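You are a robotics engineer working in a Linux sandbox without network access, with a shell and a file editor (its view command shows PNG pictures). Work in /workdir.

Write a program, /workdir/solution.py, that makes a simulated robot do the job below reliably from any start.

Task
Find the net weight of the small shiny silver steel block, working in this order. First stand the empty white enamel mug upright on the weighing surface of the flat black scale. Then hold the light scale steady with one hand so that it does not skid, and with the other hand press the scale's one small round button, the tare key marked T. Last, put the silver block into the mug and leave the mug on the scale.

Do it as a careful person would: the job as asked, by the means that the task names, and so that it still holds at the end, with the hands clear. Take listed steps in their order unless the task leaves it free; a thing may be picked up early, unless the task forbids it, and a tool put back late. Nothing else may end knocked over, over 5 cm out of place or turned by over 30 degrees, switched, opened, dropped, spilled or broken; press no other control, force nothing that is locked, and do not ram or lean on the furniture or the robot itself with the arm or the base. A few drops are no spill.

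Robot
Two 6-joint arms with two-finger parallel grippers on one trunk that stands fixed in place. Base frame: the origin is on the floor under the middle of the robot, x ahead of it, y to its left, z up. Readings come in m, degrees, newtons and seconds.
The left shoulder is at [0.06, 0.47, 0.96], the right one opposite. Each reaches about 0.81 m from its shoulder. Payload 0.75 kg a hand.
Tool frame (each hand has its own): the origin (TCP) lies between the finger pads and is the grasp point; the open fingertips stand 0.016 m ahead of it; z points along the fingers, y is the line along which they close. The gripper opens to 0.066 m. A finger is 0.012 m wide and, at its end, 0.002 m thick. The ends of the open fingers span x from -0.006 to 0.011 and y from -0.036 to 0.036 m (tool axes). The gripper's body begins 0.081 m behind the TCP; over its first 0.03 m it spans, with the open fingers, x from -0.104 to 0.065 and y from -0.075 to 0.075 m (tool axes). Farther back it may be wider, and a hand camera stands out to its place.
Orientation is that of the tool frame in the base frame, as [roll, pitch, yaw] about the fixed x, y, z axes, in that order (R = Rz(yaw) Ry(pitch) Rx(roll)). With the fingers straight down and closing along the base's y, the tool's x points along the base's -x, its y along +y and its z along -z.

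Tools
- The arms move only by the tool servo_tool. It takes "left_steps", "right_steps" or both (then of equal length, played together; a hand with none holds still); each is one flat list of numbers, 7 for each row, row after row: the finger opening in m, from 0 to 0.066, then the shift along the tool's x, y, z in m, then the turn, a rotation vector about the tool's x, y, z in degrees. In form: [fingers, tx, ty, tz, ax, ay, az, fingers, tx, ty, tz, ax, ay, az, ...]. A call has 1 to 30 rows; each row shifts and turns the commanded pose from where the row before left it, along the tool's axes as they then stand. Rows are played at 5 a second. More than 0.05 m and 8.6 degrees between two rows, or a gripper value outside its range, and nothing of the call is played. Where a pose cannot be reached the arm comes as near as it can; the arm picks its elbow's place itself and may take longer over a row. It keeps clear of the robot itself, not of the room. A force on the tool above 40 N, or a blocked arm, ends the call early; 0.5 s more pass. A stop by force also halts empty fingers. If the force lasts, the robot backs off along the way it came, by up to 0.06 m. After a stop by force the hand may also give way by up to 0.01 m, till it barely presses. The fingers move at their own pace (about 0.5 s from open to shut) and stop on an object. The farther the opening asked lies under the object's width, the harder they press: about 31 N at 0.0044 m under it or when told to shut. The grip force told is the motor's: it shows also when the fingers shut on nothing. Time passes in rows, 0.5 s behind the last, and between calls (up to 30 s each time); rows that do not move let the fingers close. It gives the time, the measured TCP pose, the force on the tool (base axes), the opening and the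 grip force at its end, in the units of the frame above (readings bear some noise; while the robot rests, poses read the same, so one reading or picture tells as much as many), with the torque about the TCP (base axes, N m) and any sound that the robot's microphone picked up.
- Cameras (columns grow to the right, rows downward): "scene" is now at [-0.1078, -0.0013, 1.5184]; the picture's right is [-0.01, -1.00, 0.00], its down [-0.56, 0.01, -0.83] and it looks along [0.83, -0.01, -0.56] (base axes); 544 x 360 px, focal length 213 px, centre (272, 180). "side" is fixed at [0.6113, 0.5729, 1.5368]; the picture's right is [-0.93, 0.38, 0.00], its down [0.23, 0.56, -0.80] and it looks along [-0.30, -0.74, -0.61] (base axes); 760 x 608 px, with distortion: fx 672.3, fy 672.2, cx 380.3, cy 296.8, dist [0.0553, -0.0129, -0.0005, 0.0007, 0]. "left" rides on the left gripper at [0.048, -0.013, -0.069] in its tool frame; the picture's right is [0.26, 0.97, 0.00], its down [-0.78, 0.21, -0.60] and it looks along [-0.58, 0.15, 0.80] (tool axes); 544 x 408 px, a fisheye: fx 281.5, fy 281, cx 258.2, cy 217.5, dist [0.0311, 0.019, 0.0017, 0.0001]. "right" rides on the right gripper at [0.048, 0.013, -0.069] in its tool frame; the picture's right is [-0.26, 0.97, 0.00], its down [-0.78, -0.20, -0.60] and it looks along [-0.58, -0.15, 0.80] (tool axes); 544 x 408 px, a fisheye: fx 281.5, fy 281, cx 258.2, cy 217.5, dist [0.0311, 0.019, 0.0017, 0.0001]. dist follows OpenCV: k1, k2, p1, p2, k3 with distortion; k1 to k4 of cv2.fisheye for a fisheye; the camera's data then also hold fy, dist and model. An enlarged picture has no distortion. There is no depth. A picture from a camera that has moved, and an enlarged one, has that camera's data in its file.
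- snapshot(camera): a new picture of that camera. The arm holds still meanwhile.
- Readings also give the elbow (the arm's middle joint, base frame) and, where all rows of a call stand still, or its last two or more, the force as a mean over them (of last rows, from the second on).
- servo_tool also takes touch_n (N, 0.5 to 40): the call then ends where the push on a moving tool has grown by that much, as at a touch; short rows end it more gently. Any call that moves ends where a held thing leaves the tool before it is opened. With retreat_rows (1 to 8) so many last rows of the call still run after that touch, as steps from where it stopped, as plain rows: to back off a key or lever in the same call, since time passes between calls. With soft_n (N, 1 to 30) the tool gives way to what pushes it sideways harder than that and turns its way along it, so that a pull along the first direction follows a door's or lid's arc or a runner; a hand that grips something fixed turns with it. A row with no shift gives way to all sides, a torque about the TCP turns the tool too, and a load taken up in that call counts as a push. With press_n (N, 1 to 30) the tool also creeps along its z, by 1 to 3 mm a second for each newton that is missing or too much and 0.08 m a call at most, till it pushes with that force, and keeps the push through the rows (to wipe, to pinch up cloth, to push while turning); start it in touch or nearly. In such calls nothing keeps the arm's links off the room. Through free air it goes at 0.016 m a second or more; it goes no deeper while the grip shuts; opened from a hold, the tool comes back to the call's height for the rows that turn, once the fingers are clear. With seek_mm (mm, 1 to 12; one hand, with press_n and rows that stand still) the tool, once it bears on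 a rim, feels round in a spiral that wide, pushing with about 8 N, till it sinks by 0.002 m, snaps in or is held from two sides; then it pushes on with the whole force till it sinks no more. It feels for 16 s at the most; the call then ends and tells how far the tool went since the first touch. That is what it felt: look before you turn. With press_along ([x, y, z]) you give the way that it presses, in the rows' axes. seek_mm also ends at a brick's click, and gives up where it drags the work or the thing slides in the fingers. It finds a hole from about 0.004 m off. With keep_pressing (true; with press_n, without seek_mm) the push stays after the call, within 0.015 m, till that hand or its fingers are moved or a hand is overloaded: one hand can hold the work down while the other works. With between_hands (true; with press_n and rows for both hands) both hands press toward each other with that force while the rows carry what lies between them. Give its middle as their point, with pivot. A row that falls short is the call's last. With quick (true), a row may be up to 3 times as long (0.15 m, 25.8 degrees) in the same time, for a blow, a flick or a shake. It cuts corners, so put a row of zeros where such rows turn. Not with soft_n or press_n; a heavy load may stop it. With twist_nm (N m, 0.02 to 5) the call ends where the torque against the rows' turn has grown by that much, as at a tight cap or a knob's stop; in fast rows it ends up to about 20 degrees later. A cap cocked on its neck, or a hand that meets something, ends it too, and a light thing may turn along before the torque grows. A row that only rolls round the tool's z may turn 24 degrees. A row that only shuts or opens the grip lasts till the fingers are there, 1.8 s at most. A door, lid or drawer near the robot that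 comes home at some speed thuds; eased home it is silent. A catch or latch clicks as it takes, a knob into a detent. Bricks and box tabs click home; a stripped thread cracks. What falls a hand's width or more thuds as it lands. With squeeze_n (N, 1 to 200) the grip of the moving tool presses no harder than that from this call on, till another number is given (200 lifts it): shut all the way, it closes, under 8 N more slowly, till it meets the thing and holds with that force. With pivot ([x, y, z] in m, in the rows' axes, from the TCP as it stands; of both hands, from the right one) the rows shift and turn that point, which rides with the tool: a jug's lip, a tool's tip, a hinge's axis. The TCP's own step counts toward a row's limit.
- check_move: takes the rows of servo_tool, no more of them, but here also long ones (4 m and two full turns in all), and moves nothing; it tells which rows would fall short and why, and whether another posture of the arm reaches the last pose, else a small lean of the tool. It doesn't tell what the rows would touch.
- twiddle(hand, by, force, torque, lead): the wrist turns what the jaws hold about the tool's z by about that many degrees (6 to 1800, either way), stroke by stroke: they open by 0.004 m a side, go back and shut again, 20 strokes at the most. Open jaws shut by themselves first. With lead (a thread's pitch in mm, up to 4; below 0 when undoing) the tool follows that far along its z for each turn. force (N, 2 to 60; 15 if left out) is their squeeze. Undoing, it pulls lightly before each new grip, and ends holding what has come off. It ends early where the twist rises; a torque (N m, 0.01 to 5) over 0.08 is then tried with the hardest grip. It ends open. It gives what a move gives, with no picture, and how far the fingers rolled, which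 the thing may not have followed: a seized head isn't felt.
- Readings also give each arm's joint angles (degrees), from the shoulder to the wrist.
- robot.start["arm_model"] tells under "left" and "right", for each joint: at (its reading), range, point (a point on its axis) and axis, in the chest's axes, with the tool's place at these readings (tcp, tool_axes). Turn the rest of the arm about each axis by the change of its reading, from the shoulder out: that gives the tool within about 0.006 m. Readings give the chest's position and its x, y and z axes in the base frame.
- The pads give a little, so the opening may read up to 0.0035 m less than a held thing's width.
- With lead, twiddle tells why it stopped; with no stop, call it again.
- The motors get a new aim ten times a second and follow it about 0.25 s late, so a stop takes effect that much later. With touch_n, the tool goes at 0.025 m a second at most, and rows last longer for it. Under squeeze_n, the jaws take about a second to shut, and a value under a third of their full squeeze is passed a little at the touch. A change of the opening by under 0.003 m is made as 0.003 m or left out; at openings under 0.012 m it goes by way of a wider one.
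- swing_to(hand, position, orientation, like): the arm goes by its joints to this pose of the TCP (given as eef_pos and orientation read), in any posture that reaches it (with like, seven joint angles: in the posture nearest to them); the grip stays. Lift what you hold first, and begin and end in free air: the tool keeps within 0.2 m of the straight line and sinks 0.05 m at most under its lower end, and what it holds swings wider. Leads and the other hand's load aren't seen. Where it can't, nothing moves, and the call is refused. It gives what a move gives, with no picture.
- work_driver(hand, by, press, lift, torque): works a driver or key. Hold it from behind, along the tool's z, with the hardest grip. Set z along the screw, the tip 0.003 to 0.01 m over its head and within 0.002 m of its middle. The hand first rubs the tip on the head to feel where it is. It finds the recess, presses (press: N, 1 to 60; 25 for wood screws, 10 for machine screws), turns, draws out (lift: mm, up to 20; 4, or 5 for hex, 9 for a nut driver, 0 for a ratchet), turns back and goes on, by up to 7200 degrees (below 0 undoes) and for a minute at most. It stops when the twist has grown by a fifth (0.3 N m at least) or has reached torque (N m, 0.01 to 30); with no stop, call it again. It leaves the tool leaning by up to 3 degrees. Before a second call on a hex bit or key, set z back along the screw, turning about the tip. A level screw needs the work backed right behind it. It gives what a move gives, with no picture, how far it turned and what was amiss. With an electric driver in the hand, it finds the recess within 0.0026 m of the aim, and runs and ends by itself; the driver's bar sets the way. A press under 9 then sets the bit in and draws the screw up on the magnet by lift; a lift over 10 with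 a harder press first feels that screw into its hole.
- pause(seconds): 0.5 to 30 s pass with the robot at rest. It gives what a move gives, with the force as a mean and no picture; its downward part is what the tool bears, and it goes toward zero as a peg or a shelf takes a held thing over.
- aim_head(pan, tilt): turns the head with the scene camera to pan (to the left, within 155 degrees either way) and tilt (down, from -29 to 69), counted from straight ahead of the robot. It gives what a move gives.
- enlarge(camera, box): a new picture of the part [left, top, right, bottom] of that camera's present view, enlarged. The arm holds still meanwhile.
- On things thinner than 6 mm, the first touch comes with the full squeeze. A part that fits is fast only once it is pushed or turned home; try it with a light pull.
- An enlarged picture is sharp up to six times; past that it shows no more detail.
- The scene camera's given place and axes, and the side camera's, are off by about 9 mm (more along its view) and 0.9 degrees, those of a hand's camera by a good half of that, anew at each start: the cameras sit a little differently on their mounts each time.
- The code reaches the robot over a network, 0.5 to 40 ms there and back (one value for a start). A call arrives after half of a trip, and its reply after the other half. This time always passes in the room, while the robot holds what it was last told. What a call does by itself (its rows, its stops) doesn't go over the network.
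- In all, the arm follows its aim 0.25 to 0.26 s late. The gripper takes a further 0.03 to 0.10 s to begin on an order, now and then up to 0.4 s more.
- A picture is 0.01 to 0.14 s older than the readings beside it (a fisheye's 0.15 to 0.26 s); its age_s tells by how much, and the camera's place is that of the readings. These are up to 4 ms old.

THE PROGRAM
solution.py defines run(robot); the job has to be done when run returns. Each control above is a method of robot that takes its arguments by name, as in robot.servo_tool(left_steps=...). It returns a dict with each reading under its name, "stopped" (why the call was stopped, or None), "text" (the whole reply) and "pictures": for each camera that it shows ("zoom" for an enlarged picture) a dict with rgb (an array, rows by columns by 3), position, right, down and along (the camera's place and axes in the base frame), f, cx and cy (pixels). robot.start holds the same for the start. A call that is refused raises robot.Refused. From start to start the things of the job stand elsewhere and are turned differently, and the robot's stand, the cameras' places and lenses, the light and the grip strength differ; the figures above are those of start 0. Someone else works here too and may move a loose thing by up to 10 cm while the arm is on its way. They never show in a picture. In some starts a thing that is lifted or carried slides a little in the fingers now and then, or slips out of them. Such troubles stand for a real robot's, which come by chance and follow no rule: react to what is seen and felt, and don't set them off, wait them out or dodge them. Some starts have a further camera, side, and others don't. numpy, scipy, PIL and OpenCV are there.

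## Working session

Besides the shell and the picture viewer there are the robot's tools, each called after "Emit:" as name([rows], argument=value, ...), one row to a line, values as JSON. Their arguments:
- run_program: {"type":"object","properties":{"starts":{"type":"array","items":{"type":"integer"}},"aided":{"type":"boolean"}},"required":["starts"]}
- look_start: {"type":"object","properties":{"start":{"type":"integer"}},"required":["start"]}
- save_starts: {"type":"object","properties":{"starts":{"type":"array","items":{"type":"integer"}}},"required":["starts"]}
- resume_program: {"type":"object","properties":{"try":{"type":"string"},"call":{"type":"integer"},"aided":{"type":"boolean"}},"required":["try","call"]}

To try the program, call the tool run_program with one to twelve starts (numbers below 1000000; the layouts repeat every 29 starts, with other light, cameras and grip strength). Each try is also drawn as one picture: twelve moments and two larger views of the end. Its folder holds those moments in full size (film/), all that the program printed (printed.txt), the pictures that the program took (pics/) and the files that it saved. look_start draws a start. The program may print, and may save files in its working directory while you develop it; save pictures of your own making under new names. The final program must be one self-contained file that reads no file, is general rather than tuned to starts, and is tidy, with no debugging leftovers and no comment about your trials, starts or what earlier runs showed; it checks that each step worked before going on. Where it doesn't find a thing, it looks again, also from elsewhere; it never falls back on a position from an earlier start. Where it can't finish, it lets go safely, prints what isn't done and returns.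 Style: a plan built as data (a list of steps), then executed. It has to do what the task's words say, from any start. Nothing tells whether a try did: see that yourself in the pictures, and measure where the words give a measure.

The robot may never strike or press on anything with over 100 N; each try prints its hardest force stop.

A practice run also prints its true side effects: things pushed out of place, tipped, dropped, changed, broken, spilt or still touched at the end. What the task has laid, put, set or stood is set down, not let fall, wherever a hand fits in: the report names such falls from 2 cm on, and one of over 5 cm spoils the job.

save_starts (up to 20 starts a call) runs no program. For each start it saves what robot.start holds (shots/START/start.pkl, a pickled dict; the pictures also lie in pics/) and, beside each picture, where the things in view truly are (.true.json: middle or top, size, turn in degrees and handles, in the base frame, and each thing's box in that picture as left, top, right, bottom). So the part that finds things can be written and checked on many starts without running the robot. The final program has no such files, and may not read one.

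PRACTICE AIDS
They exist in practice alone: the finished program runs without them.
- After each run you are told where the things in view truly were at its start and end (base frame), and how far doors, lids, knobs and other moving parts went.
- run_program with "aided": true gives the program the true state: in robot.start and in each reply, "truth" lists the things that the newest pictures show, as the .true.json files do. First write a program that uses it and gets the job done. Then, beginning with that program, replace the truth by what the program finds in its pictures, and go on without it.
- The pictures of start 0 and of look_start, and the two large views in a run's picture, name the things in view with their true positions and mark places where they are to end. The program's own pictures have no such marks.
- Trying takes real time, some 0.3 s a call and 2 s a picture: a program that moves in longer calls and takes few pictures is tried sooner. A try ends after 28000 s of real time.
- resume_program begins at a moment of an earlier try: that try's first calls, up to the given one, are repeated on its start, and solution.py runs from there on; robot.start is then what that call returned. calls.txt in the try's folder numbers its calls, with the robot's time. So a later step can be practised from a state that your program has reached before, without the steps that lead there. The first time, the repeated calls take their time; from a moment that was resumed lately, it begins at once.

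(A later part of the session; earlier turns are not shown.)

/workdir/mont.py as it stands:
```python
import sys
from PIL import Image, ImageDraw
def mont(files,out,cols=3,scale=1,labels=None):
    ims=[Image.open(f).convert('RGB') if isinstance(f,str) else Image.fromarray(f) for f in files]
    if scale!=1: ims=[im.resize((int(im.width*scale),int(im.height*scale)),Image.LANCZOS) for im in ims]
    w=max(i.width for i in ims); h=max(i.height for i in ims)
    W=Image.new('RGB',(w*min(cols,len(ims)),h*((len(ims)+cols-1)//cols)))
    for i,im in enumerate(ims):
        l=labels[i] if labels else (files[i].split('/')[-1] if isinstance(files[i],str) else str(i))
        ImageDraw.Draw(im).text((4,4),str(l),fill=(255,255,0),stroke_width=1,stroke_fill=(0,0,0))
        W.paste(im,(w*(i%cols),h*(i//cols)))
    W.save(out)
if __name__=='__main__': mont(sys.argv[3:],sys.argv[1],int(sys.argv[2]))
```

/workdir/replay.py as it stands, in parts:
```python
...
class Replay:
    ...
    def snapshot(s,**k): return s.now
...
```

Emit:
run_program(starts=[1084,1085,1086,1087,1088,1089,1090,1091,1092,1093,1094,1104])

```text
start 1084: the program ran to its end; ended at 258 s after 175 calls; force stops 0; side effects: none; picture: runs/055_start1084/film.png
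truly, at the start (base frame, m): enamel mug middle [0.441, -0.176, 0.94], turned 83.0 degrees; parts scale pan top [0.527, 0.071, 0.918], turned -113.0 degrees; parts scale middle [0.51, 0.078, 0.909], turned -113.0 degrees; hydraulic shop press middle [-2.18, -0.57, 0.765], turned 90.0 degrees; parts scale tare button middle [0.409, 0.06, 0.919], slid to -0.0 (shut 0.0, open 0.002); steel spacer block middle [0.314, 0.027, 0.907], turned 153.0 degrees; dial gauge plunger middle [0.55, -0.39, 1.054], slid to -0.0 (shut 0.0, open 0.03); finishing rag middle [0.533, 0.264, 0.902], its own corners [[0.613, 0.228, 0.901], [0.609, 0.228, 0.903], [0.46, 0.231, 0.901], [0.457, 0.234, 0.901]], 55% lying open; powder coated bracket middle [0.34, 0.45, 0.917], turned 100.0 degrees; tinned lug on a board middle [0.4, -0.47, 0.911], turned -90.0 degrees
truly, at the end (base frame, m): enamel mug middle [0.519, 0.075, 0.958], turned 144.0 degrees; parts scale pan top [0.527, 0.071, 0.918], turned -113.0 degrees; parts scale middle [0.51, 0.078, 0.909], turned -113.0 degrees; hydraulic shop press middle [-2.18, -0.57, 0.765], turned 90.0 degrees; parts scale tare button middle [0.409, 0.06, 0.919], slid to -0.0 (shut 0.0, open 0.002); steel spacer block middle [0.539, 0.056, 0.942], turned -55.0 degrees; powder coated bracket middle [0.34, 0.45, 0.917], turned 100.0 degrees; tinned lug on a board middle [0.4, -0.47, 0.911], turned -90.0 degrees; gummed carburetor middle [0.42, 0.55, 0.926], turned 105.0 degrees; dial gauge plunger middle [0.55, -0.39, 1.054], slid to -0.0 (shut 0.0, open 0.03); wire splice with sleeve middle [0.4, -0.65, 0.907], turned 100.0 degrees; solder spool middle [0.5, -0.503, 0.914], turned -90.0 degrees; dial gauge stand middle [0.563, -0.39, 0.995], turned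 -90.0 degrees; finishing rag middle [0.533, 0.264, 0.902], its own corners [[0.613, 0.228, 0.901], [0.609, 0.228, 0.903], [0.46, 0.231, 0.901], [0.457, 0.234, 0.901]], 55% lying open; rusty coat hook middle [0.4, 0.8, 0.919], turned 110.0 degrees
truly, parts that move: parts scale tare button slides from 0 (shut) to 2 (open) mm: -0 at the start, -0 to 1.8 on the way, -0 at the end; dial gauge plunger slides from 0 (shut) to 30 (open) mm: -0 at the start, -0 to -0 on the way, -0 at the end; paint shaker switch turns from 0 (shut) to 50 (open) degrees: -0 at the start, -0 to -0 on the way, -0 at the end; paint shaker cradle turns from -40 (shut) to 40 (open) degrees: -40 at the start, -40 to -40 on the way, -40 at the end; tape drawer slides from 0 (shut) to 328 (open) mm: 0 at the start, 0 to 0 on the way, 0 at the end; screwdriver drawer slides from 0 (shut) to 328 (open) mm: -0 at the start, -0 to -0 on the way, -0 at the end; soldering station dial turns from 0 (shut) to 200 (open) degrees: 0 at the start, 0 to 0 on the way, 0 at the end; ultrasonic cleaner switch turns from 0 (shut) to 50 (open) degrees: -0 at the start, -0 to -0 on the way, -0 at the end
Done; the display shows a net weight of 140 g.

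start 1085: the program ran to its end; ended at 226 s after 156 calls; force stops 0; side effects: none; picture: runs/055_start1085/film.png
truly, at the start (base frame, m): enamel mug middle [0.331, -0.121, 0.94], turned 159.0 degrees; parts scale pan top [0.501, 0.093, 0.918], turned 90.0 degrees; parts scale middle [0.519, 0.093, 0.909], turned 90.0 degrees; hydraulic shop press middle [-2.18, -0.57, 0.765], turned 90.0 degrees; parts scale tare button middle [0.605, 0.148, 0.919], slid to -0.0 (shut 0.0, open 0.002); steel spacer block middle [0.363, 0.148, 0.907], turned -140.0 degrees; tinned lug on a board middle [0.4, -0.47, 0.911], turned -90.0 degrees; dial gauge plunger middle [0.55, -0.39, 1.054], slid to -0.0 (shut 0.0, open 0.03); solder spool middle [0.5, -0.503, 0.914], turned -90.0 degrees; wire splice with sleeve middle [0.4, -0.65, 0.907], turned 100.0 degrees; dial gauge stand middle [0.563, -0.39, 0.995], turned -90.0 degrees; finishing rag middle [0.533, 0.264, 0.902], its own corners [[0.613, 0.228, 0.901], [0.609, 0.228, 0.903], [0.46, 0.231, 0.901], [0.457, 0.234, 0.901]], 55% lying open; powder coated bracket middle [0.34, 0.45, 0.917], turned 100.0 degrees
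truly, at the end (base frame, m): enamel mug middle [0.476, 0.087, 0.958], turned 165.0 degrees; parts scale pan top [0.501, 0.093, 0.918], turned 90.0 degrees; parts scale middle [0.519, 0.093, 0.909], turned 90.0 degrees; hydraulic shop press middle [-2.18, -0.57, 0.765], turned 90.0 degrees; parts scale tare button middle [0.605, 0.148, 0.919], slid to -0.0 (shut 0.0, open 0.002); steel spacer block middle [0.499, 0.071, 0.942], turned -31.0 degrees; powder coated bracket middle [0.34, 0.45, 0.917], turned 100.0 degrees; tinned lug on a board middle [0.4, -0.47, 0.911], turned -90.0 degrees; gummed carburetor middle [0.42, 0.55, 0.926], turned 105.0 degrees; dial gauge plunger middle [0.55, -0.39, 1.054], slid to -0.0 (shut 0.0, open 0.03); wire splice with sleeve middle [0.4, -0.65, 0.907], turned 100.0 degrees; solder spool middle [0.5, -0.503, 0.914], turned -90.0 degrees; dial gauge stand middle [0.563, -0.39, 0.995], turned -90.0 degrees; finishing rag middle [0.533, 0.264, 0.902], its own corners [[0.613, 0.228, 0.901], [0.609, 0.228, 0.903], [0.46, 0.231, 0.901], [0.457, 0.234, 0.901]], 55% lying open; rusty coat hook middle [0.4, 0.8, 0.919], turned 110.0 degrees
truly, parts that move: parts scale tare button slides from 0 (shut) to 2 (open) mm: -0 at the start, -0 to 1.8 on the way, -0 at the end; dial gauge plunger slides from 0 (shut) to 30 (open) mm: -0 at the start, -0 to -0 on the way, -0 at the end; paint shaker switch turns from 0 (shut) to 50 (open) degrees: -0 at the start, -0 to -0 on the way, -0 at the end; paint shaker cradle turns from -40 (shut) to 40 (open) degrees: -40 at the start, -40 to -40 on the way, -40 at the end; tape drawer slides from 0 (shut) to 328 (open) mm: 0 at the start, 0 to 0 on the way, 0 at the end; ultrasonic cleaner switch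 turns from 0 (shut) to 50 (open) degrees: -0 at the start, -0 to -0 on the way, -0 at the end; screwdriver drawer slides from 0 (shut) to 328 (open) mm: -0 at the start, -0 to -0 on the way, -0 at the end; soldering station dial turns from 0 (shut) to 200 (open) degrees: 0 at the start, 0 to 0 on the way, 0 at the end
Done; the display shows a net weight of 140 g.

start 1086: the program ran to its end; ended at 263 s after 183 calls; force stops 0; side effects: none; picture: runs/055_start1086/film.png
truly, at the start (base frame, m): enamel mug middle [0.43, -0.133, 0.94], turned -178.0 degrees; parts scale pan top [0.359, 0.103, 0.918], turned 90.0 degrees; parts scale middle [0.377, 0.103, 0.909], turned 90.0 degrees; parts scale tare button middle [0.463, 0.158, 0.919], slid to -0.0 (shut 0.0, open 0.002); steel spacer block middle [0.314, -0.052, 0.907], turned 19.0 degrees; finishing rag middle [0.533, 0.264, 0.902], its own corners [[0.613, 0.228, 0.901], [0.609, 0.228, 0.903], [0.46, 0.231, 0.901], [0.457, 0.234, 0.901]], 55% lying open; powder coated bracket middle [0.34, 0.45, 0.917], turned 100.0 degrees; dial gauge plunger middle [0.55, -0.39, 1.054], slid to -0.0 (shut 0.0, open 0.03)
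truly, at the end (base frame, m): enamel mug middle [0.341, 0.105, 0.958], turned 132.0 degrees; parts scale pan top [0.359, 0.103, 0.918], turned 90.0 degrees; parts scale middle [0.377, 0.103, 0.909], turned 90.0 degrees; parts scale tare button middle [0.463, 0.158, 0.919], slid to -0.0 (shut 0.0, open 0.002); steel spacer block middle [0.341, 0.1, 0.929], turned 5.0 degrees; powder coated bracket middle [0.34, 0.45, 0.917], turned 100.0 degrees; tinned lug on a board middle [0.4, -0.47, 0.911], turned -90.0 degrees; gummed carburetor middle [0.42, 0.55, 0.926], turned 105.0 degrees; dial gauge plunger middle [0.55, -0.39, 1.054], slid to -0.0 (shut 0.0, open 0.03); wire splice with sleeve middle [0.4, -0.65, 0.907], turned 100.0 degrees; solder spool middle [0.5, -0.503, 0.914], turned -90.0 degrees; dial gauge stand middle [0.563, -0.39, 0.995], turned -90.0 degrees; finishing rag middle [0.533, 0.264, 0.902], its own corners [[0.613, 0.228, 0.901], [0.609, 0.228, 0.903], [0.46, 0.231, 0.901], [0.457, 0.234, 0.901]], 55% lying open; rusty coat hook middle [0.4, 0.8, 0.919], turned 110.0 degrees
truly, parts that move: parts scale tare button slides from 0 (shut) to 2 (open) mm: -0 at the start, -0 to 1.1 on the way, -0 at the end; dial gauge plunger slides from 0 (shut) to 30 (open) mm: -0 at the start, -0 to -0 on the way, -0 at the end; paint shaker switch turns from 0 (shut) to 50 (open) degrees: -0 at the start, -0 to -0 on the way, -0 at the end; tape drawer slides from 0 (shut) to 328 (open) mm: 0 at the start, 0 to 0 on the way, 0 at the end; paint shaker cradle turns from -40 (shut) to 40 (open) degrees: -40 at the start, -40 to -40 on the way, -40 at the end; ultrasonic cleaner switch turns from 0 (shut) to 50 (open) degrees: -0 at the start, -0 to -0 on the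 way, -0 at the end; screwdriver drawer slides from 0 (shut) to 328 (open) mm: 0 at the start, 0 to 0 on the way, 0 at the end; soldering station dial turns from 0 (shut) to 200 (open) degrees: 0 at the start, 0 to 0 on the way, 0 at the end
Trying to put the block into the mug: the block is not where it was
Done; the display shows a net weight of 140 g.

start 1087: the program ran to its end; ended at 295 s after 215 calls; force stops 0; side effects: none; picture: runs/055_start1087/film.png
truly, at the start (base frame, m): enamel mug middle [0.404, -0.164, 0.94], turned -127.0 degrees; parts scale pan top [0.531, 0.086, 0.918], turned 91.0 degrees; parts scale middle [0.549, 0.086, 0.909], turned 91.0 degrees; hydraulic shop press middle [-2.13, -0.57, 0.765], turned 90.0 degrees; parts scale tare button middle [0.634, 0.142, 0.919], slid to -0.0 (shut 0.0, open 0.002); steel spacer block middle [0.365, 0.119, 0.907], turned -105.0 degrees; powder coated bracket middle [0.39, 0.45, 0.917], turned 100.0 degrees; finishing rag middle [0.583, 0.264, 0.902], its own corners [[0.663, 0.228, 0.901], [0.659, 0.228, 0.903], [0.51, 0.231, 0.901], [0.507, 0.234, 0.901]], 55% lying open; dial gauge plunger middle [0.6, -0.39, 1.054], slid to -0.0 (shut 0.0, open 0.03)
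truly, at the end (base frame, m): enamel mug middle [0.504, 0.07, 0.958], turned -148.0 degrees; parts scale pan top [0.531, 0.086, 0.918], turned 91.0 degrees; parts scale middle [0.549, 0.086, 0.909], turned 91.0 degrees; hydraulic shop press middle [-2.13, -0.57, 0.765], turned 90.0 degrees; parts scale tare button middle [0.634, 0.142, 0.919], slid to -0.0 (shut 0.0, open 0.002); steel spacer block middle [0.52, 0.059, 0.942], turned 92.0 degrees; powder coated bracket middle [0.39, 0.45, 0.917], turned 100.0 degrees; tinned lug on a board middle [0.45, -0.47, 0.911], turned -90.0 degrees; gummed carburetor middle [0.47, 0.55, 0.926], turned 105.0 degrees; wire splice with sleeve middle [0.45, -0.65, 0.907], turned 100.0 degrees; dial gauge plunger middle [0.6, -0.39, 1.054], slid to -0.0 (shut 0.0, open 0.03); solder spool middle [0.55, -0.503, 0.914], turned -90.0 degrees; dial gauge stand middle [0.613, -0.39, 0.995], turned -90.0 degrees
truly, parts that move: parts scale tare button slides from 0 (shut) to 2 (open) mm: -0 at the start, -0 to 2 on the way, -0 at the end; dial gauge plunger slides from 0 (shut) to 30 (open) mm: -0 at the start, -0 to -0 on the way, -0 at the end; paint shaker switch turns from 0 (shut) to 50 (open) degrees: -0 at the start, -0 to -0 on the way, -0 at the end; tape drawer slides from 0 (shut) to 328 (open) mm: 0 at the start, 0 to 0 on the way, 0 at the end; paint shaker cradle turns from -40 (shut) to 40 (open) degrees: -40 at the start, -40 to -40 on the way, -40 at the end; screwdriver drawer slides from 0 (shut) to 328 (open) mm: -0 at the start, -0 to -0 on the way, -0 at the end; soldering station dial turns from 0 (shut) to 200 (open) degrees: 0 at the start, 0 to 0 on the way, 0 at the end; ultrasonic cleaner switch turns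 from 0 (shut) to 50 (open) degrees: -0 at the start, -0 to -0 on the way, -0 at the end
Trying to stand the mug on the scale: the mug is not where it was
Done; the display shows a net weight of 140 g.

start 1088: the program ran to its end; ended at 224 s after 165 calls; force stops 0; side effects: none; picture: runs/055_start1088/film.png
truly, at the start (base frame, m): enamel mug middle [0.51, -0.097, 0.94], turned 64.0 degrees; parts scale pan top [0.531, 0.194, 0.918], turned -56.0 degrees; parts scale middle [0.516, 0.184, 0.909], turned -56.0 degrees; parts scale tare button middle [0.476, 0.09, 0.919], slid to -0.0 (shut 0.0, open 0.002); steel spacer block middle [0.474, 0.013, 0.907], turned 140.0 degrees; wire splice with sleeve middle [0.5, -0.55, 0.907], turned 100.0 degrees; tinned lug on a board middle [0.5, -0.37, 0.911], turned -90.0 degrees; solder spool middle [0.6, -0.403, 0.914], turned -90.0 degrees; dial gauge plunger middle [0.65, -0.29, 1.054], slid to -0.0 (shut 0.0, open 0.03)
truly, at the end (base frame, m): enamel mug middle [0.533, 0.203, 0.958], turned 85.0 degrees; parts scale pan top [0.531, 0.194, 0.918], turned -56.0 degrees; parts scale middle [0.516, 0.184, 0.909], turned -56.0 degrees; parts scale tare button middle [0.476, 0.09, 0.919], slid to -0.0 (shut 0.0, open 0.002); steel spacer block middle [0.541, 0.18, 0.929], turned 139.0 degrees; powder coated bracket middle [0.44, 0.55, 0.917], turned 100.0 degrees; wire splice with sleeve middle [0.5, -0.55, 0.907], turned 100.0 degrees; tinned lug on a board middle [0.5, -0.37, 0.911], turned -90.0 degrees; gummed carburetor middle [0.52, 0.65, 0.926], turned 105.0 degrees; solder spool middle [0.6, -0.403, 0.914], turned -90.0 degrees
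truly, parts that move: parts scale tare button slides from 0 (shut) to 2 (open) mm: -0 at the start, -0 to 1.9 on the way, -0 at the end; dial gauge plunger slides from 0 (shut) to 30 (open) mm: -0 at the start, -0 to -0 on the way, -0 at the end; paint shaker switch turns from 0 (shut) to 50 (open) degrees: -0 at the start, -0 to -0 on the way, -0 at the end; screwdriver drawer slides from 0 (shut) to 328 (open) mm: -0 at the start, -0 to -0 on the way, -0 at the end; soldering station dial turns from 0 (shut) to 200 (open) degrees: 0 at the start, 0 to 0 on the way, 0 at the end; tape drawer slides from 0 (shut) to 328 (open) mm: 0 at the start, 0 to 0 on the way, 0 at the end; ultrasonic cleaner switch turns from 0 (shut) to 50 (open) degrees: -0 at the start, -0 to -0 on the way, -0 at the end; paint shaker cradle turns from -40 (shut) to 40 (open) degrees: -40 at the start, -40 to -40 on the way, -40 at the end
Done; the display shows a net weight of 140 g.

start 1089: the program ran to its end; ended at 244 s after 172 calls; force stops 0; side effects: none; picture: runs/055_start1089/film.png
truly, at the start (base frame, m): enamel mug middle [0.413, -0.131, 0.94], turned -88.0 degrees; parts scale pan top [0.554, 0.087, 0.918], turned -162.0 degrees; parts scale middle [0.548, 0.104, 0.909], turned -162.0 degrees; hydraulic shop press middle [-2.13, -0.52, 0.765], turned 90.0 degrees; parts scale tare button middle [0.469, 0.169, 0.919], slid to -0.0 (shut 0.0, open 0.002); steel spacer block middle [0.368, 0.073, 0.907], turned -171.0 degrees; tinned lug on a board middle [0.45, -0.42, 0.911], turned -90.0 degrees; wire splice with sleeve middle [0.45, -0.6, 0.907], turned 100.0 degrees; dial gauge plunger middle [0.6, -0.34, 1.054], slid to -0.0 (shut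 0.0, open 0.03); solder spool middle [0.55, -0.453, 0.914], turned -90.0 degrees; dial gauge stand middle [0.613, -0.34, 0.995], turned -90.0 degrees
truly, at the end (base frame, m): enamel mug middle [0.54, 0.085, 0.958], turned -128.0 degrees; parts scale pan top [0.554, 0.088, 0.918], turned -162.0 degrees; parts scale middle [0.548, 0.105, 0.909], turned -162.0 degrees; hydraulic shop press middle [-2.13, -0.52, 0.765], turned 90.0 degrees; parts scale tare button middle [0.469, 0.17, 0.919], slid to -0.0 (shut 0.0, open 0.002); steel spacer block middle [0.561, 0.086, 0.942], turned -53.0 degrees; powder coated bracket middle [0.39, 0.5, 0.917], turned 100.0 degrees; tinned lug on a board middle [0.45, -0.42, 0.911], turned -90.0 degrees; gummed carburetor middle [0.47, 0.6, 0.926], turned 105.0 degrees; wire splice with sleeve middle [0.45, -0.6, 0.907], turned 100.0 degrees; dial gauge plunger middle [0.6, -0.34, 1.054], slid to -0.0 (shut 0.0, open 0.03); solder spool middle [0.55, -0.453, 0.914], turned -90.0 degrees; dial gauge stand middle [0.613, -0.34, 0.995], turned -90.0 degrees; finishing rag middle [0.583, 0.314, 0.902], its own corners [[0.663, 0.278, 0.901], [0.659, 0.278, 0.903], [0.51, 0.281, 0.901], [0.507, 0.284, 0.901]], 55% lying open
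truly, parts that move: parts scale tare button slides from 0 (shut) to 2 (open) mm: -0 at the start, -0 to 1.4 on the way, -0 at the end; dial gauge plunger slides from 0 (shut) to 30 (open) mm: -0 at the start, -0 to -0 on the way, -0 at the end; paint shaker switch turns from 0 (shut) to 50 (open) degrees: -0 at the start, -0 to -0 on the way, -0 at the end; screwdriver drawer slides from 0 (shut) to 328 (open) mm: -0 at the start, -0 to -0 on the way, -0 at the end; paint shaker cradle turns from -40 (shut) to 40 (open) degrees: -40 at the start, -40 to -40 on the way, -40 at the end; tape drawer slides from 0 (shut) to 328 (open) mm: 0 at the start, 0 to 0 on the way, 0 at the end; soldering station dial turns from 0 (shut) to 200 (open) degrees: 0 at the start, 0 to 0 on the way, 0 at the end; ultrasonic cleaner switch turns from 0 (shut) to 50 (open) degrees: -0 at the start, -0 to -0 on the way, -0 at the end
Done; the display shows a net weight of 140 g.

start 1090: the program ran to its end; ended at 290 s after 211 calls; force stops 0; side effects: none; picture: runs/055_start1090/film.png
truly, at the start (base frame, m): enamel mug middle [0.411, -0.184, 0.94], turned -75.0 degrees; parts scale pan top [0.515, 0.079, 0.918], turned 99.0 degrees; parts scale middle [0.533, 0.082, 0.909], turned 99.0 degrees; hydraulic shop press middle [-2.13, -0.57, 0.765], turned 90.0 degrees; parts scale tare button middle [0.609, 0.15, 0.919], slid to -0.0 (shut 0.0, open 0.002); steel spacer block middle [0.388, -0.066, 0.907], turned 157.0 degrees; finishing rag middle [0.583, 0.264, 0.902], its own corners [[0.663, 0.228, 0.901], [0.659, 0.228, 0.903], [0.51, 0.231, 0.901], [0.507, 0.234, 0.901]], 55% lying open; dial gauge plunger middle [0.6, -0.39, 1.054], slid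 to -0.0 (shut 0.0, open 0.03)
truly, at the end (base frame, m): enamel mug middle [0.502, 0.059, 0.958], turned -128.0 degrees; parts scale pan top [0.516, 0.08, 0.918], turned 99.0 degrees; parts scale middle [0.534, 0.083, 0.909], turned 99.0 degrees; hydraulic shop press middle [-2.13, -0.57, 0.765], turned 90.0 degrees; parts scale tare button middle [0.61, 0.151, 0.919], slid to -0.0 (shut 0.0, open 0.002); steel spacer block middle [0.526, 0.057, 0.942], turned -53.0 degrees; powder coated bracket middle [0.39, 0.45, 0.917], turned 100.0 degrees; tinned lug on a board middle [0.45, -0.47, 0.911], turned -90.0 degrees; gummed carburetor middle [0.47, 0.55, 0.926], turned 105.0 degrees; wire splice with sleeve middle [0.45, -0.65, 0.907], turned 100.0 degrees; dial gauge plunger middle [0.6, -0.39, 1.054], slid to -0.0 (shut 0.0, open 0.03); solder spool middle [0.55, -0.503, 0.914], turned -90.0 degrees; dial gauge stand middle [0.613, -0.39, 0.995], turned -90.0 degrees
truly, parts that move: parts scale tare button slides from 0 (shut) to 2 (open) mm: -0 at the start, -0 to 1.9 on the way, -0 at the end; dial gauge plunger slides from 0 (shut) to 30 (open) mm: -0 at the start, -0 to -0 on the way, -0 at the end; paint shaker switch turns from 0 (shut) to 50 (open) degrees: -0 at the start, -0 to -0 on the way, -0 at the end; tape drawer slides from 0 (shut) to 328 (open) mm: 0 at the start, 0 to 0 on the way, 0 at the end; paint shaker cradle turns from -40 (shut) to 40 (open) degrees: -40 at the start, -40 to -40 on the way, -40 at the end; screwdriver drawer slides from 0 (shut) to 328 (open) mm: 0 at the start, 0 to 0 on the way, 0 at the end; soldering station dial turns from 0 (shut) to 200 (open) degrees: 0 at the start, 0 to 0 on the way, 0 at the end; ultrasonic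 cleaner switch turns from 0 (shut) to 50 (open) degrees: -0 at the start, -0 to -0 on the way, -0 at the end
Trying to stand the mug on the scale: the mug is not where it was
Done; the display shows a net weight of 140 g.

start 1091: the program ran to its end; ended at 841 s after 267 calls; force stops 0; side effects: shopmug tipped; picture: runs/055_start1091/film.png
truly, at the start (base frame, m): enamel mug middle [0.441, -0.182, 0.94], turned -120.0 degrees; parts scale pan top [0.539, 0.027, 0.918], turned 155.0 degrees; parts scale middle [0.547, 0.043, 0.909], turned 155.0 degrees; parts scale tare button middle [0.534, 0.144, 0.919], slid to -0.0 (shut 0.0, open 0.002); steel spacer block middle [0.373, 0.083, 0.907], turned -39.0 degrees; dial gauge plunger middle [0.6, -0.34, 1.054], slid to -0.0 (shut 0.0, open 0.03); tinned lug on a board middle [0.45, -0.42, 0.911], turned -90.0 degrees
truly, at the end (base frame, m): enamel mug middle [0.385, -0.121, 0.935], turned -126.0 degrees; parts scale pan top [0.539, 0.027, 0.918], turned 155.0 degrees; parts scale middle [0.547, 0.043, 0.909], turned 155.0 degrees; parts scale tare button middle [0.534, 0.144, 0.919], slid to -0.0 (shut 0.0, open 0.002); steel spacer block middle [0.373, 0.083, 0.907], turned -39.0 degrees; powder coated bracket middle [0.39, 0.5, 0.917], turned 100.0 degrees; tinned lug on a board middle [0.45, -0.42, 0.911], turned -90.0 degrees; gummed carburetor middle [0.47, 0.6, 0.926], turned 105.0 degrees; wire splice with sleeve middle [0.45, -0.6, 0.907], turned 100.0 degrees; dial gauge plunger middle [0.6, -0.34, 1.054], slid to -0.0 (shut 0.0, open 0.03); solder spool middle [0.55, -0.453, 0.914], turned -90.0 degrees; dial gauge stand middle [0.613, -0.34, 0.995], turned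 -90.0 degrees; finishing rag middle [0.583, 0.314, 0.902], its own corners [[0.663, 0.278, 0.901], [0.659, 0.278, 0.903], [0.51, 0.281, 0.901], [0.507, 0.284, 0.901]], 55% lying open
truly, parts that move: parts scale tare button slides from 0 (shut) to 2 (open) mm: -0 at the start, -0 to -0 on the way, -0 at the end; dial gauge plunger slides from 0 (shut) to 30 (open) mm: -0 at the start, -0 to -0 on the way, -0 at the end; paint shaker switch turns from 0 (shut) to 50 (open) degrees: -0 at the start, -0 to -0 on the way, -0 at the end; screwdriver drawer slides from 0 (shut) to 328 (open) mm: -0 at the start, -0 to -0 on the way, -0 at the end; paint shaker cradle turns from -40 (shut) to 40 (open) degrees: -40 at the start, -40 to -40 on the way, -40 at the end; soldering station dial turns from 0 (shut) to 200 (open) degrees: 0 at the start, 0 to 0 on the way, 0 at the end; tape drawer slides from 0 (shut) to 328 (open) mm: 0 at the start, 0 to 0 on the way, 0 at the end; ultrasonic cleaner switch turns from 0 (shut) to 50 (open) degrees: -0 at the start, -0 to -0 on the way, -0 at the end
Trying to stand the mug on the scale: the mug is not well in the fingers
Trying to stand the mug on the scale: the right arm was stopped: stopped in row 1 (right hand): the held thing left the tool; the commanded pose is now the measured one
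Trying to stand the mug on the scale: the mug was not found
Trying to stand the mug on the scale: the mug was not found
Trying to stand the mug on the scale: the mug was not found
Trying to stand the mug on the scale: the mug was not found
Trying to stand the mug on the scale: the mug was not found
Trying to stand the mug on the scale: the mug was not found
Trying to stand the mug on the scale: the mug was not found
Trying to stand the mug on the scale: the mug was not found
Not done: stand the mug on the scale; hold the scale and press its tare key; put the block into the mug

start 1092: the program ran to its end; ended at 197 s after 137 calls; force stops 0; side effects: none; picture: runs/055_start1092/film.png
truly, at the start (base frame, m): enamel mug middle [0.372, -0.02, 0.94], turned 142.0 degrees; parts scale pan top [0.524, 0.17, 0.918], turned 176.0 degrees; parts scale middle [0.525, 0.188, 0.909], turned 176.0 degrees; hydraulic shop press middle [-2.18, -0.47, 0.765], turned 90.0 degrees; parts scale tare button middle [0.476, 0.278, 0.919], slid to -0.0 (shut 0.0, open 0.002); steel spacer block middle [0.382, 0.159, 0.907], turned -145.0 degrees; wire splice with sleeve middle [0.4, -0.55, 0.907], turned 100.0 degrees; tinned lug on a board middle [0.4, -0.37, 0.911], turned -90.0 degrees; dial gauge plunger middle [0.55, -0.29, 1.054], slid to -0.0 (shut 0.0, open 0.03); solder spool middle [0.5, -0.403, 0.914], turned -90.0 degrees; tapper spindle middle [0.46, -0.81, 1.06], slid to 0.0 (shut 0.0, open 0.012); dial gauge stand middle [0.563, -0.29, 0.995], turned -90.0 degrees; finishing rag middle [0.533, 0.364, 0.902], its own corners [[0.613, 0.328, 0.901], [0.609, 0.328, 0.903], [0.46, 0.331, 0.901], [0.457, 0.334, 0.901]], 55% lying open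; powder coated bracket middle [0.34, 0.55, 0.917], turned 100.0 degrees; tapper crank middle [0.46, -0.869, 1.151], turned to 0.0 degrees (shut 0.0, open 4320.0)
truly, at the end (base frame, m): enamel mug middle [0.513, 0.175, 0.958], turned -165.0 degrees; parts scale pan top [0.525, 0.172, 0.918], turned 176.0 degrees; parts scale middle [0.526, 0.19, 0.909], turned 176.0 degrees; hydraulic shop press middle [-2.18, -0.47, 0.765], turned 90.0 degrees; parts scale tare button middle [0.478, 0.28, 0.919], slid to -0.0 (shut 0.0, open 0.002); steel spacer block middle [0.538, 0.17, 0.929], turned -37.0 degrees; powder coated bracket middle [0.34, 0.55, 0.917], turned 100.0 degrees; wire splice with sleeve middle [0.4, -0.55, 0.907], turned 100.0 degrees; tinned lug on a board middle [0.4, -0.37, 0.911], turned -90.0 degrees; gummed carburetor middle [0.42, 0.65, 0.926], turned 105.0 degrees; solder spool middle [0.5, -0.403, 0.914], turned -90.0 degrees; dial gauge plunger middle [0.55, -0.29, 1.054], slid to -0.0 (shut 0.0, open 0.03); finishing rag middle [0.533, 0.364, 0.902], its own corners [[0.613, 0.328, 0.901], [0.609, 0.328, 0.903], [0.46, 0.331, 0.901], [0.457, 0.334, 0.901]], 55% lying open; tapper spindle middle [0.46, -0.81, 1.06], slid to 0.0 (shut 0.0, open 0.012); dial gauge stand middle [0.563, -0.29, 0.995], turned -90.0 degrees
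truly, parts that move: parts scale tare button slides from 0 (shut) to 2 (open) mm: -0 at the start, -0 to 1.5 on the way, -0 at the end; dial gauge plunger slides from 0 (shut) to 30 (open) mm: -0 at the start, -0 to -0 on the way, -0 at the end; tapper spindle slides from 0 (shut) to 12 (open) mm: 0 at the start, 0 to 0 on the way, 0 at the end; tapper crank turns from 0 (shut) to 4320 (open) degrees: 0 at the start, 0 to 0 on the way, 0 at the end; paint shaker switch turns from 0 (shut) to 50 (open) degrees: -0 at the start, -0 to -0 on the way, -0 at the end; paint shaker cradle turns from -40 (shut) to 40 (open) degrees: -40 at the start, -40 to -40 on the way, -40 at the end; ultrasonic cleaner switch turns from 0 (shut) to 50 (open) degrees: -0 at the start, -0 to -0 on the way, -0 at the end; tape drawer slides from 0 (shut) to 328 (open) mm: 0 at the start, 0 to 0 on the way, 0 at the end
Done; the display shows a net weight of 140 g.

start 1093: the program ran to its end; ended at 258 s after 179 calls; force stops 0; side effects: none; picture: runs/055_start1093/film.png
truly, at the start (base frame, m): enamel mug middle [0.348, -0.019, 0.94], turned -170.0 degrees; parts scale pan top [0.503, 0.217, 0.918], turned 11.0 degrees; parts scale middle [0.506, 0.199, 0.909], turned 11.0 degrees; parts scale tare button middle [0.577, 0.125, 0.919], slid to -0.0 (shut 0.0, open 0.002); steel spacer block middle [0.344, 0.098, 0.907], turned 107.0 degrees; wire splice with sleeve middle [0.4, -0.55, 0.907], turned 100.0 degrees; tinned lug on a board middle [0.4, -0.37, 0.911], turned -90.0 degrees; dial gauge plunger middle [0.55, -0.29, 1.054], slid to -0.0 (shut 0.0, open 0.03); solder spool middle [0.5, -0.403, 0.914], turned -90.0 degrees; dial gauge stand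 middle [0.563, -0.29, 0.995], turned -90.0 degrees; tapper spindle middle [0.46, -0.81, 1.06], slid to 0.0 (shut 0.0, open 0.012); finishing rag middle [0.533, 0.364, 0.902], its own corners [[0.613, 0.328, 0.901], [0.609, 0.328, 0.903], [0.46, 0.331, 0.901], [0.457, 0.334, 0.901]], 55% lying open; powder coated bracket middle [0.34, 0.55, 0.917], turned 100.0 degrees; tapper crank middle [0.46, -0.869, 1.151], turned to 0.0 degrees (shut 0.0, open 4320.0)
truly, at the end (base frame, m): enamel mug middle [0.491, 0.225, 0.958], turned -118.0 degrees; parts scale pan top [0.503, 0.217, 0.918], turned 11.0 degrees; parts scale middle [0.506, 0.199, 0.909], turned 11.0 degrees; parts scale tare button middle [0.577, 0.125, 0.919], slid to -0.0 (shut 0.0, open 0.002); steel spacer block middle [0.5, 0.236, 0.929], turned 146.0 degrees; powder coated bracket middle [0.34, 0.55, 0.917], turned 100.0 degrees; wire splice with sleeve middle [0.4, -0.55, 0.907], turned 100.0 degrees; tinned lug on a board middle [0.4, -0.37, 0.911], turned -90.0 degrees; gummed carburetor middle [0.42, 0.65, 0.926], turned 105.0 degrees; solder spool middle [0.5, -0.403, 0.914], turned -90.0 degrees; dial gauge plunger middle [0.55, -0.29, 1.054], slid to -0.0 (shut 0.0, open 0.03); finishing rag middle [0.533, 0.364, 0.902], its own corners [[0.613, 0.328, 0.901], [0.609, 0.328, 0.903], [0.46, 0.331, 0.901], [0.457, 0.334, 0.901]], 55% lying open; tapper spindle middle [0.46, -0.81, 1.06], slid to 0.0 (shut 0.0, open 0.012); dial gauge stand middle [0.563, -0.29, 0.995], turned -90.0 degrees
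truly, parts that move: parts scale tare button slides from 0 (shut) to 2 (open) mm: -0 at the start, -0 to 1.4 on the way, -0 at the end; dial gauge plunger slides from 0 (shut) to 30 (open) mm: -0 at the start, -0 to -0 on the way, -0 at the end; tapper spindle slides from 0 (shut) to 12 (open) mm: 0 at the start, 0 to 0 on the way, 0 at the end; tapper crank turns from 0 (shut) to 4320 (open) degrees: 0 at the start, 0 to 0 on the way, 0 at the end; paint shaker switch turns from 0 (shut) to 50 (open) degrees: -0 at the start, -0 to -0 on the way, -0 at the end; tape drawer slides from 0 (shut) to 328 (open) mm: 0 at the start, 0 to 0 on the way, 0 at the end; paint shaker cradle turns from -40 (shut) to 40 (open) degrees: -40 at the start, -40 to -40 on the way, -40 at the end; ultrasonic cleaner switch turns from 0 (shut) to 50 (open) degrees: -0 at the start, -0 to -0 on the way, -0 at the end
Trying to stand the mug on the scale: the mug is not where it was
Done; the display shows a net weight of 140 g.

start 1094: the program ran to its end; ended at 237 s after 163 calls; force stops 1, the hardest at 40 N; side effects: none; picture: runs/055_start1094/film.png
truly, at the start (base frame, m): enamel mug middle [0.345, -0.133, 0.94], turned 134.0 degrees; parts scale pan top [0.498, 0.137, 0.918], turned 73.0 degrees; parts scale middle [0.515, 0.131, 0.909], turned 73.0 degrees; hydraulic shop press middle [-2.18, -0.521, 0.765], turned 90.0 degrees; parts scale tare button middle [0.613, 0.158, 0.919], slid to -0.0 (shut 0.0, open 0.002); steel spacer block middle [0.32, 0.136, 0.907], turned -60.0 degrees; dial gauge plunger middle [0.55, -0.34, 1.054], slid to -0.0 (shut 0.0, open 0.03); finishing rag middle [0.533, 0.314, 0.902], its own corners [[0.613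, 0.279, 0.901], [0.609, 0.279, 0.903], [0.46, 0.281, 0.901], [0.457, 0.284, 0.901]], 55% lying open; tinned lug on a board middle [0.4, -0.42, 0.911], turned -90.0 degrees; powder coated bracket middle [0.34, 0.5, 0.917], turned 100.0 degrees; soldering iron lead middle [0.624, -0.194, 0.906]; dial gauge stand middle [0.563, -0.34, 0.995], turned -90.0 degrees
truly, at the end (base frame, m): enamel mug middle [0.475, 0.122, 0.958], turned -160.0 degrees; parts scale pan top [0.498, 0.137, 0.918], turned 73.0 degrees; parts scale middle [0.515, 0.131, 0.909], turned 73.0 degrees; hydraulic shop press middle [-2.18, -0.521, 0.765], turned 90.0 degrees; parts scale tare button middle [0.613, 0.158, 0.919], slid to -0.0 (shut 0.0, open 0.002); steel spacer block middle [0.498, 0.12, 0.929], turned -41.0 degrees; powder coated bracket middle [0.34, 0.5, 0.917], turned 100.0 degrees; tinned lug on a board middle [0.4, -0.42, 0.911], turned -90.0 degrees; gummed carburetor middle [0.42, 0.6, 0.926], turned 105.0 degrees; wire splice with sleeve middle [0.4, -0.6, 0.907], turned 100.0 degrees; dial gauge plunger middle [0.55, -0.34, 1.054], slid to -0.0 (shut 0.0, open 0.03); solder spool middle [0.5, -0.452, 0.914], turned -90.0 degrees; dial gauge stand middle [0.563, -0.34, 0.995], turned -90.0 degrees; finishing rag middle [0.533, 0.314, 0.902], its own corners [[0.613, 0.279, 0.901], [0.609, 0.279, 0.903], [0.46, 0.281, 0.901], [0.457, 0.284, 0.901]], 55% lying open
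truly, parts that move: parts scale tare button slides from 0 (shut) to 2 (open) mm: -0 at the start, -0 to 1.5 on the way, -0 at the end; dial gauge plunger slides from 0 (shut) to 30 (open) mm: -0 at the start, -0 to -0 on the way, -0 at the end; paint shaker switch turns from 0 (shut) to 50 (open) degrees: -0 at the start, -0 to -0 on the way, -0 at the end; paint shaker cradle turns from -40 (shut) to 40 (open) degrees: -40 at the start, -40 to -40 on the way, -40 at the end; ultrasonic cleaner switch turns from 0 (shut) to 50 (open) degrees: -0 at the start, -0 to -0 on the way, -0 at the end; tape drawer slides from 0 (shut) to 328 (open) mm: 0 at the start, 0 to 0 on the way, 0 at the end; screwdriver drawer slides from 0 (shut) to 328 (open) mm: -0 at the start, -0 to -0 on the way, -0 at the end; tapper spindle slides from 0 (shut) to 12 (open) mm: 0 at the start, 0 to 0 on the way, 0 at the end
Done; the display shows a net weight of 140 g.

start 1104: the program ran to its end; ended at 263 s after 196 calls; force stops 0; side effects: none; picture: runs/055_start1104/film.png
truly, at the start (base frame, m): enamel mug middle [0.33, -0.127, 0.94], turned 172.0 degrees; parts scale pan top [0.535, 0.074, 0.918], turned 7.0 degrees; parts scale middle [0.537, 0.056, 0.909], turned 7.0 degrees; hydraulic shop press middle [-2.18, -0.57, 0.765], turned 90.0 degrees; parts scale tare button middle [0.603, -0.022, 0.919], slid to -0.0 (shut 0.0, open 0.002); steel spacer block middle [0.306, -0.042, 0.907], turned 83.0 degrees; powder coated bracket middle [0.34, 0.45, 0.917], turned 100.0 degrees; gummed carburetor middle [0.42, 0.55, 0.926], turned 105.0 degrees; dial gauge plunger middle [0.55, -0.39, 1.054], slid to -0.0 (shut 0.0, open 0.03); tinned lug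 on a board middle [0.4, -0.47, 0.911], turned -90.0 degrees; finishing rag middle [0.533, 0.264, 0.902], its own corners [[0.613, 0.228, 0.901], [0.609, 0.228, 0.903], [0.46, 0.231, 0.901], [0.457, 0.234, 0.901]], 55% lying open; dial gauge stand middle [0.563, -0.39, 0.995], turned -90.0 degrees; soldering iron lead middle [0.624, -0.244, 0.906]; rusty coat hook middle [0.4, 0.8, 0.919], turned 110.0 degrees; solder spool middle [0.5, -0.503, 0.914], turned -90.0 degrees; ultrasonic cleaner switch middle [0.679, 0.35, 0.954], turned to -0.0 degrees (shut 0.0, open 50.0)
truly, at the end (base frame, m): enamel mug middle [0.534, 0.067, 0.958], turned -138.0 degrees; parts scale pan top [0.535, 0.074, 0.918], turned 7.0 degrees; parts scale middle [0.537, 0.056, 0.909], turned 7.0 degrees; hydraulic shop press middle [-2.18, -0.57, 0.765], turned 90.0 degrees; parts scale tare button middle [0.603, -0.022, 0.919], slid to -0.0 (shut 0.0, open 0.002); steel spacer block middle [0.552, 0.079, 0.942], turned 0.0 degrees; powder coated bracket middle [0.34, 0.45, 0.917], turned 100.0 degrees; tinned lug on a board middle [0.4, -0.47, 0.911], turned -90.0 degrees; gummed carburetor middle [0.42, 0.55, 0.926], turned 105.0 degrees; dial gauge plunger middle [0.55, -0.39, 1.054], slid to -0.0 (shut 0.0, open 0.03); wire splice with sleeve middle [0.4, -0.65, 0.907], turned 100.0 degrees; solder spool middle [0.5, -0.503, 0.914], turned -90.0 degrees; dial gauge stand middle [0.563, -0.39, 0.995], turned -90.0 degrees; finishing rag middle [0.533, 0.264, 0.902], its own corners [[0.613, 0.228, 0.901], [0.609, 0.228, 0.903], [0.46, 0.231, 0.901], [0.457, 0.234, 0.901]], 55% lying open; rusty coat hook middle [0.4, 0.8, 0.919], turned 110.0 degrees
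truly, parts that move: parts scale tare button slides from 0 (shut) to 2 (open) mm: -0 at the start, -0 to 0.9 on the way, -0 at the end; dial gauge plunger slides from 0 (shut) to 30 (open) mm: -0 at the start, -0 to -0 on the way, -0 at the end; ultrasonic cleaner switch turns from 0 (shut) to 50 (open) degrees: -0 at the start, -0 to -0 on the way, -0 at the end; paint shaker switch turns from 0 (shut) to 50 (open) degrees: -0 at the start, -0 to -0 on the way, -0 at the end; paint shaker cradle turns from -40 (shut) to 40 (open) degrees: -40 at the start, -40 to -40 on the way, -40 at the end; tape drawer slides from 0 (shut) to 328 (open) mm: 0 at the start, 0 to 0 on the way, 0 at the end; screwdriver drawer slides from 0 (shut) to 328 (open) mm: -0 at the start, -0 to -0 on the way, -0 at the end; soldering station dial turns from 0 (shut) to 200 (open) degrees: 0 at the start, 0 to 0 on the way, 0 at the end
Trying to hold the scale and press its tare key: the mug has been moved
Done; the display shows a net weight of 140 g.
```

View /workdir/runs/055_start1091/film.png

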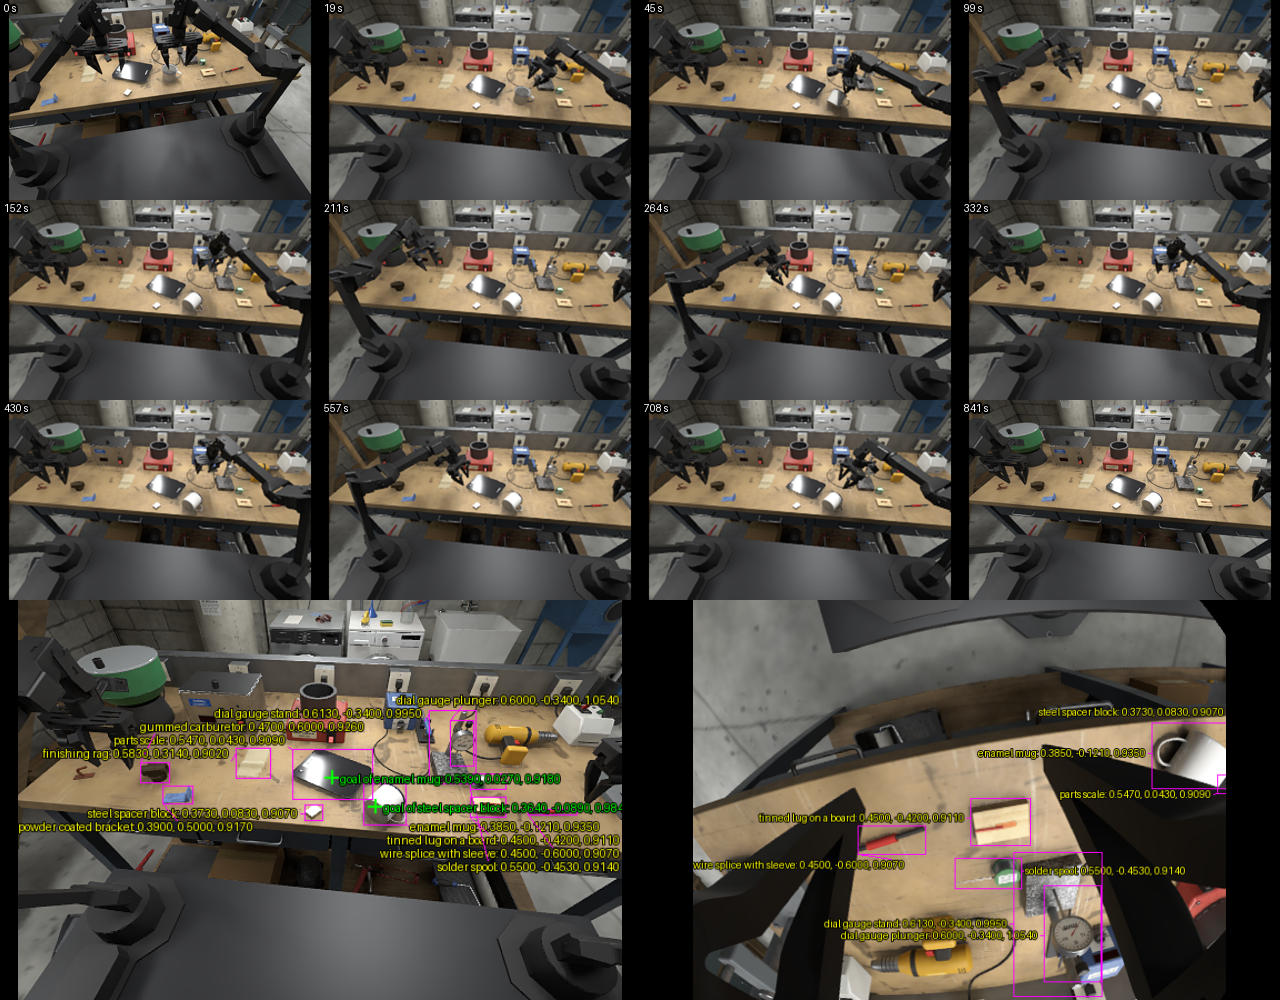

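```bash
cd /workdir && R=runs/055_start1091; head -60 $R/calls.txt | tr '\n' ';'; echo; ls $R/pics | grep png | head -30 | tr '\n' ' '; ls $R/film
```

```text
1 2.2 s swing_to;2 4.1 s swing_to;3 5.3 s aim_head;4 5.3 s snapshot;5 5.4 s enlarge;6 11.8 s servo_tool;7 13.0 s servo_tool;8 14.0 s pause;9 14.0 s snapshot;10 19.4 s servo_tool;11 20.4 s servo_tool;12 21.4 s pause;13 21.4 s snapshot;14 28.1 s servo_tool;15 29.2 s servo_tool;16 30.2 s pause;17 30.3 s snapshot;18 31.8 s servo_tool;19 32.9 s servo_tool;20 34.1 s servo_tool;21 35.0 s servo_tool;22 36.3 s servo_tool;23 37.7 s servo_tool;24 39.2 s servo_tool;25 40.7 s servo_tool;26 41.7 s servo_tool;27 43.2 s servo_tool;28 44.8 s servo_tool;29 46.0 s servo_tool;30 47.1 s servo_tool;31 47.9 s servo_tool;32 49.7 s servo_tool;33 50.4 s servo_tool;34 53.5 s servo_tool;35 54.3 s swing_to;36 54.3 s enlarge;37 66.1 s servo_tool;38 67.1 s servo_tool;39 68.1 s pause;40 68.1 s snapshot;41 82.8 s servo_tool;42 83.8 s servo_tool;43 84.8 s pause;44 84.8 s snapshot;45 99.1 s servo_tool;46 100.0 s servo_tool;47 101.0 s pause;48 101.0 s snapshot;49 112.9 s servo_tool;50 113.6 s servo_tool;51 116.2 s servo_tool;52 117.0 s swing_to;53 120.8 s servo_tool;54 121.7 s servo_tool;55 122.7 s pause;56 122.7 s snapshot;57 137.4 s servo_tool;58 138.4 s servo_tool;59 139.4 s pause;60 139.4 s snapshot;
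000_left.png 000_right.png 000_scene.png 000_side.png 005_scene.png 006_zoom.png 011_right.png 016_right.png 021_right.png 044_zoom.png 049_left.png 054_left.png 059_left.png 069_right.png 074_right.png 080_zoom.png 085_left.png 090_left.png 095_left.png 104_right.png 109_right.png 115_zoom.png 120_left.png 125_left.png 130_left.png 139_right.png 144_right.png 150_zoom.png 154_left.png 159_left.png 00_0s.png
01_19s.png
02_45s.png
03_99s.png
04_152s.png
05_211s.png
06_264s.png
07_332s.png
08_430s.png
09_557s.png
10_708s.png
11_841s.png
```

```bash
cd /workdir && cat > solution.py <<'E'
import json
def run(robot):
    s = robot.start
    print({k: s[k] for k in s if k.startswith('right') and 'joint' not in k})
    r = robot.snapshot(camera='right')
    t = r['truth']; t = t['things'] if isinstance(t, dict) else t
    for o in t:
        if 'mug' in o['name']: print(json.dumps(o))
    robot.enlarge(camera='scene', box=[250, 110, 370, 190])
    robot.snapshot(camera='side')
E
cat drop.py | head -40; python3 mont.py /tmp/a.png 2 runs/055_start1091/pics/021_right.png runs/055_start1091/film/02_45s.png
```

```text
# dev: let the mug fall over the scale's edge (or the block) once
_deliver = Job.deliver; _dropped = []
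def _drop(j):
    name, arm, move, origin = j.load
    b = j.bench; S = b.poses['scale']; goal = S * move.goal
    if name != 'mug' or _dropped or not b.on_scale((goal * move.grip.inverse()).p): return _deliver(j)
    _dropped.append(1); rng = np.random.default_rng(int(abs(origin.p[0]) * 1e6)); e = rng.uniform(.008, .035)
    way = j.low_way(origin, goal); fine = arm.between(way[0], way[-1], .003)
    mid = lambda P: (P * move.grip.inverse()).p
    at = next(P for P in fine if box_distance(S.inverse()(mid(P)) * [1, 1, 0], 0, SCALE_SIZE / 2) < e)
    if MODE == 'block' and 'block' in b.poses:
        B = b.poses['block'].p; at = min(fine, key=lambda P: apart(mid(P), B)); d = (B - mid(at)) * [1, 1, 0]
        at = at.shifted(d - unit(d) * rng.uniform(.03, .045))
    for P in [way[0], *arm.between(way[0], at, .02)[::-4][::-1], at]: arm.nudge(P, pace=.02)
    arm.let_go(); b.poses['mug'] = arm.pose * move.grip.inverse(); j.load = None
    o = _T.get('enamel mug'); _say('DROP', '%.3f' % e, o)
    raise Setback('dev drop')
Job.deliver = _drop
MODE = 'block'
_wrap(Job, 'survey', lambda o, j: _say('READ mug tilt %.1f' % (angle_between(j.bench.poses['mug'].R[:, 2], UP) / DEG), j.bench.poses['mug'].p * 1e3))
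_tare = Job.tare
def _stop(j): j.stand_back(); raise KeyboardInterrupt
Job.tare = _stop
_run2 = run
def run(robot):
    try: _run2(robot)
    except KeyboardInterrupt: print('dev: stop before tare')
```

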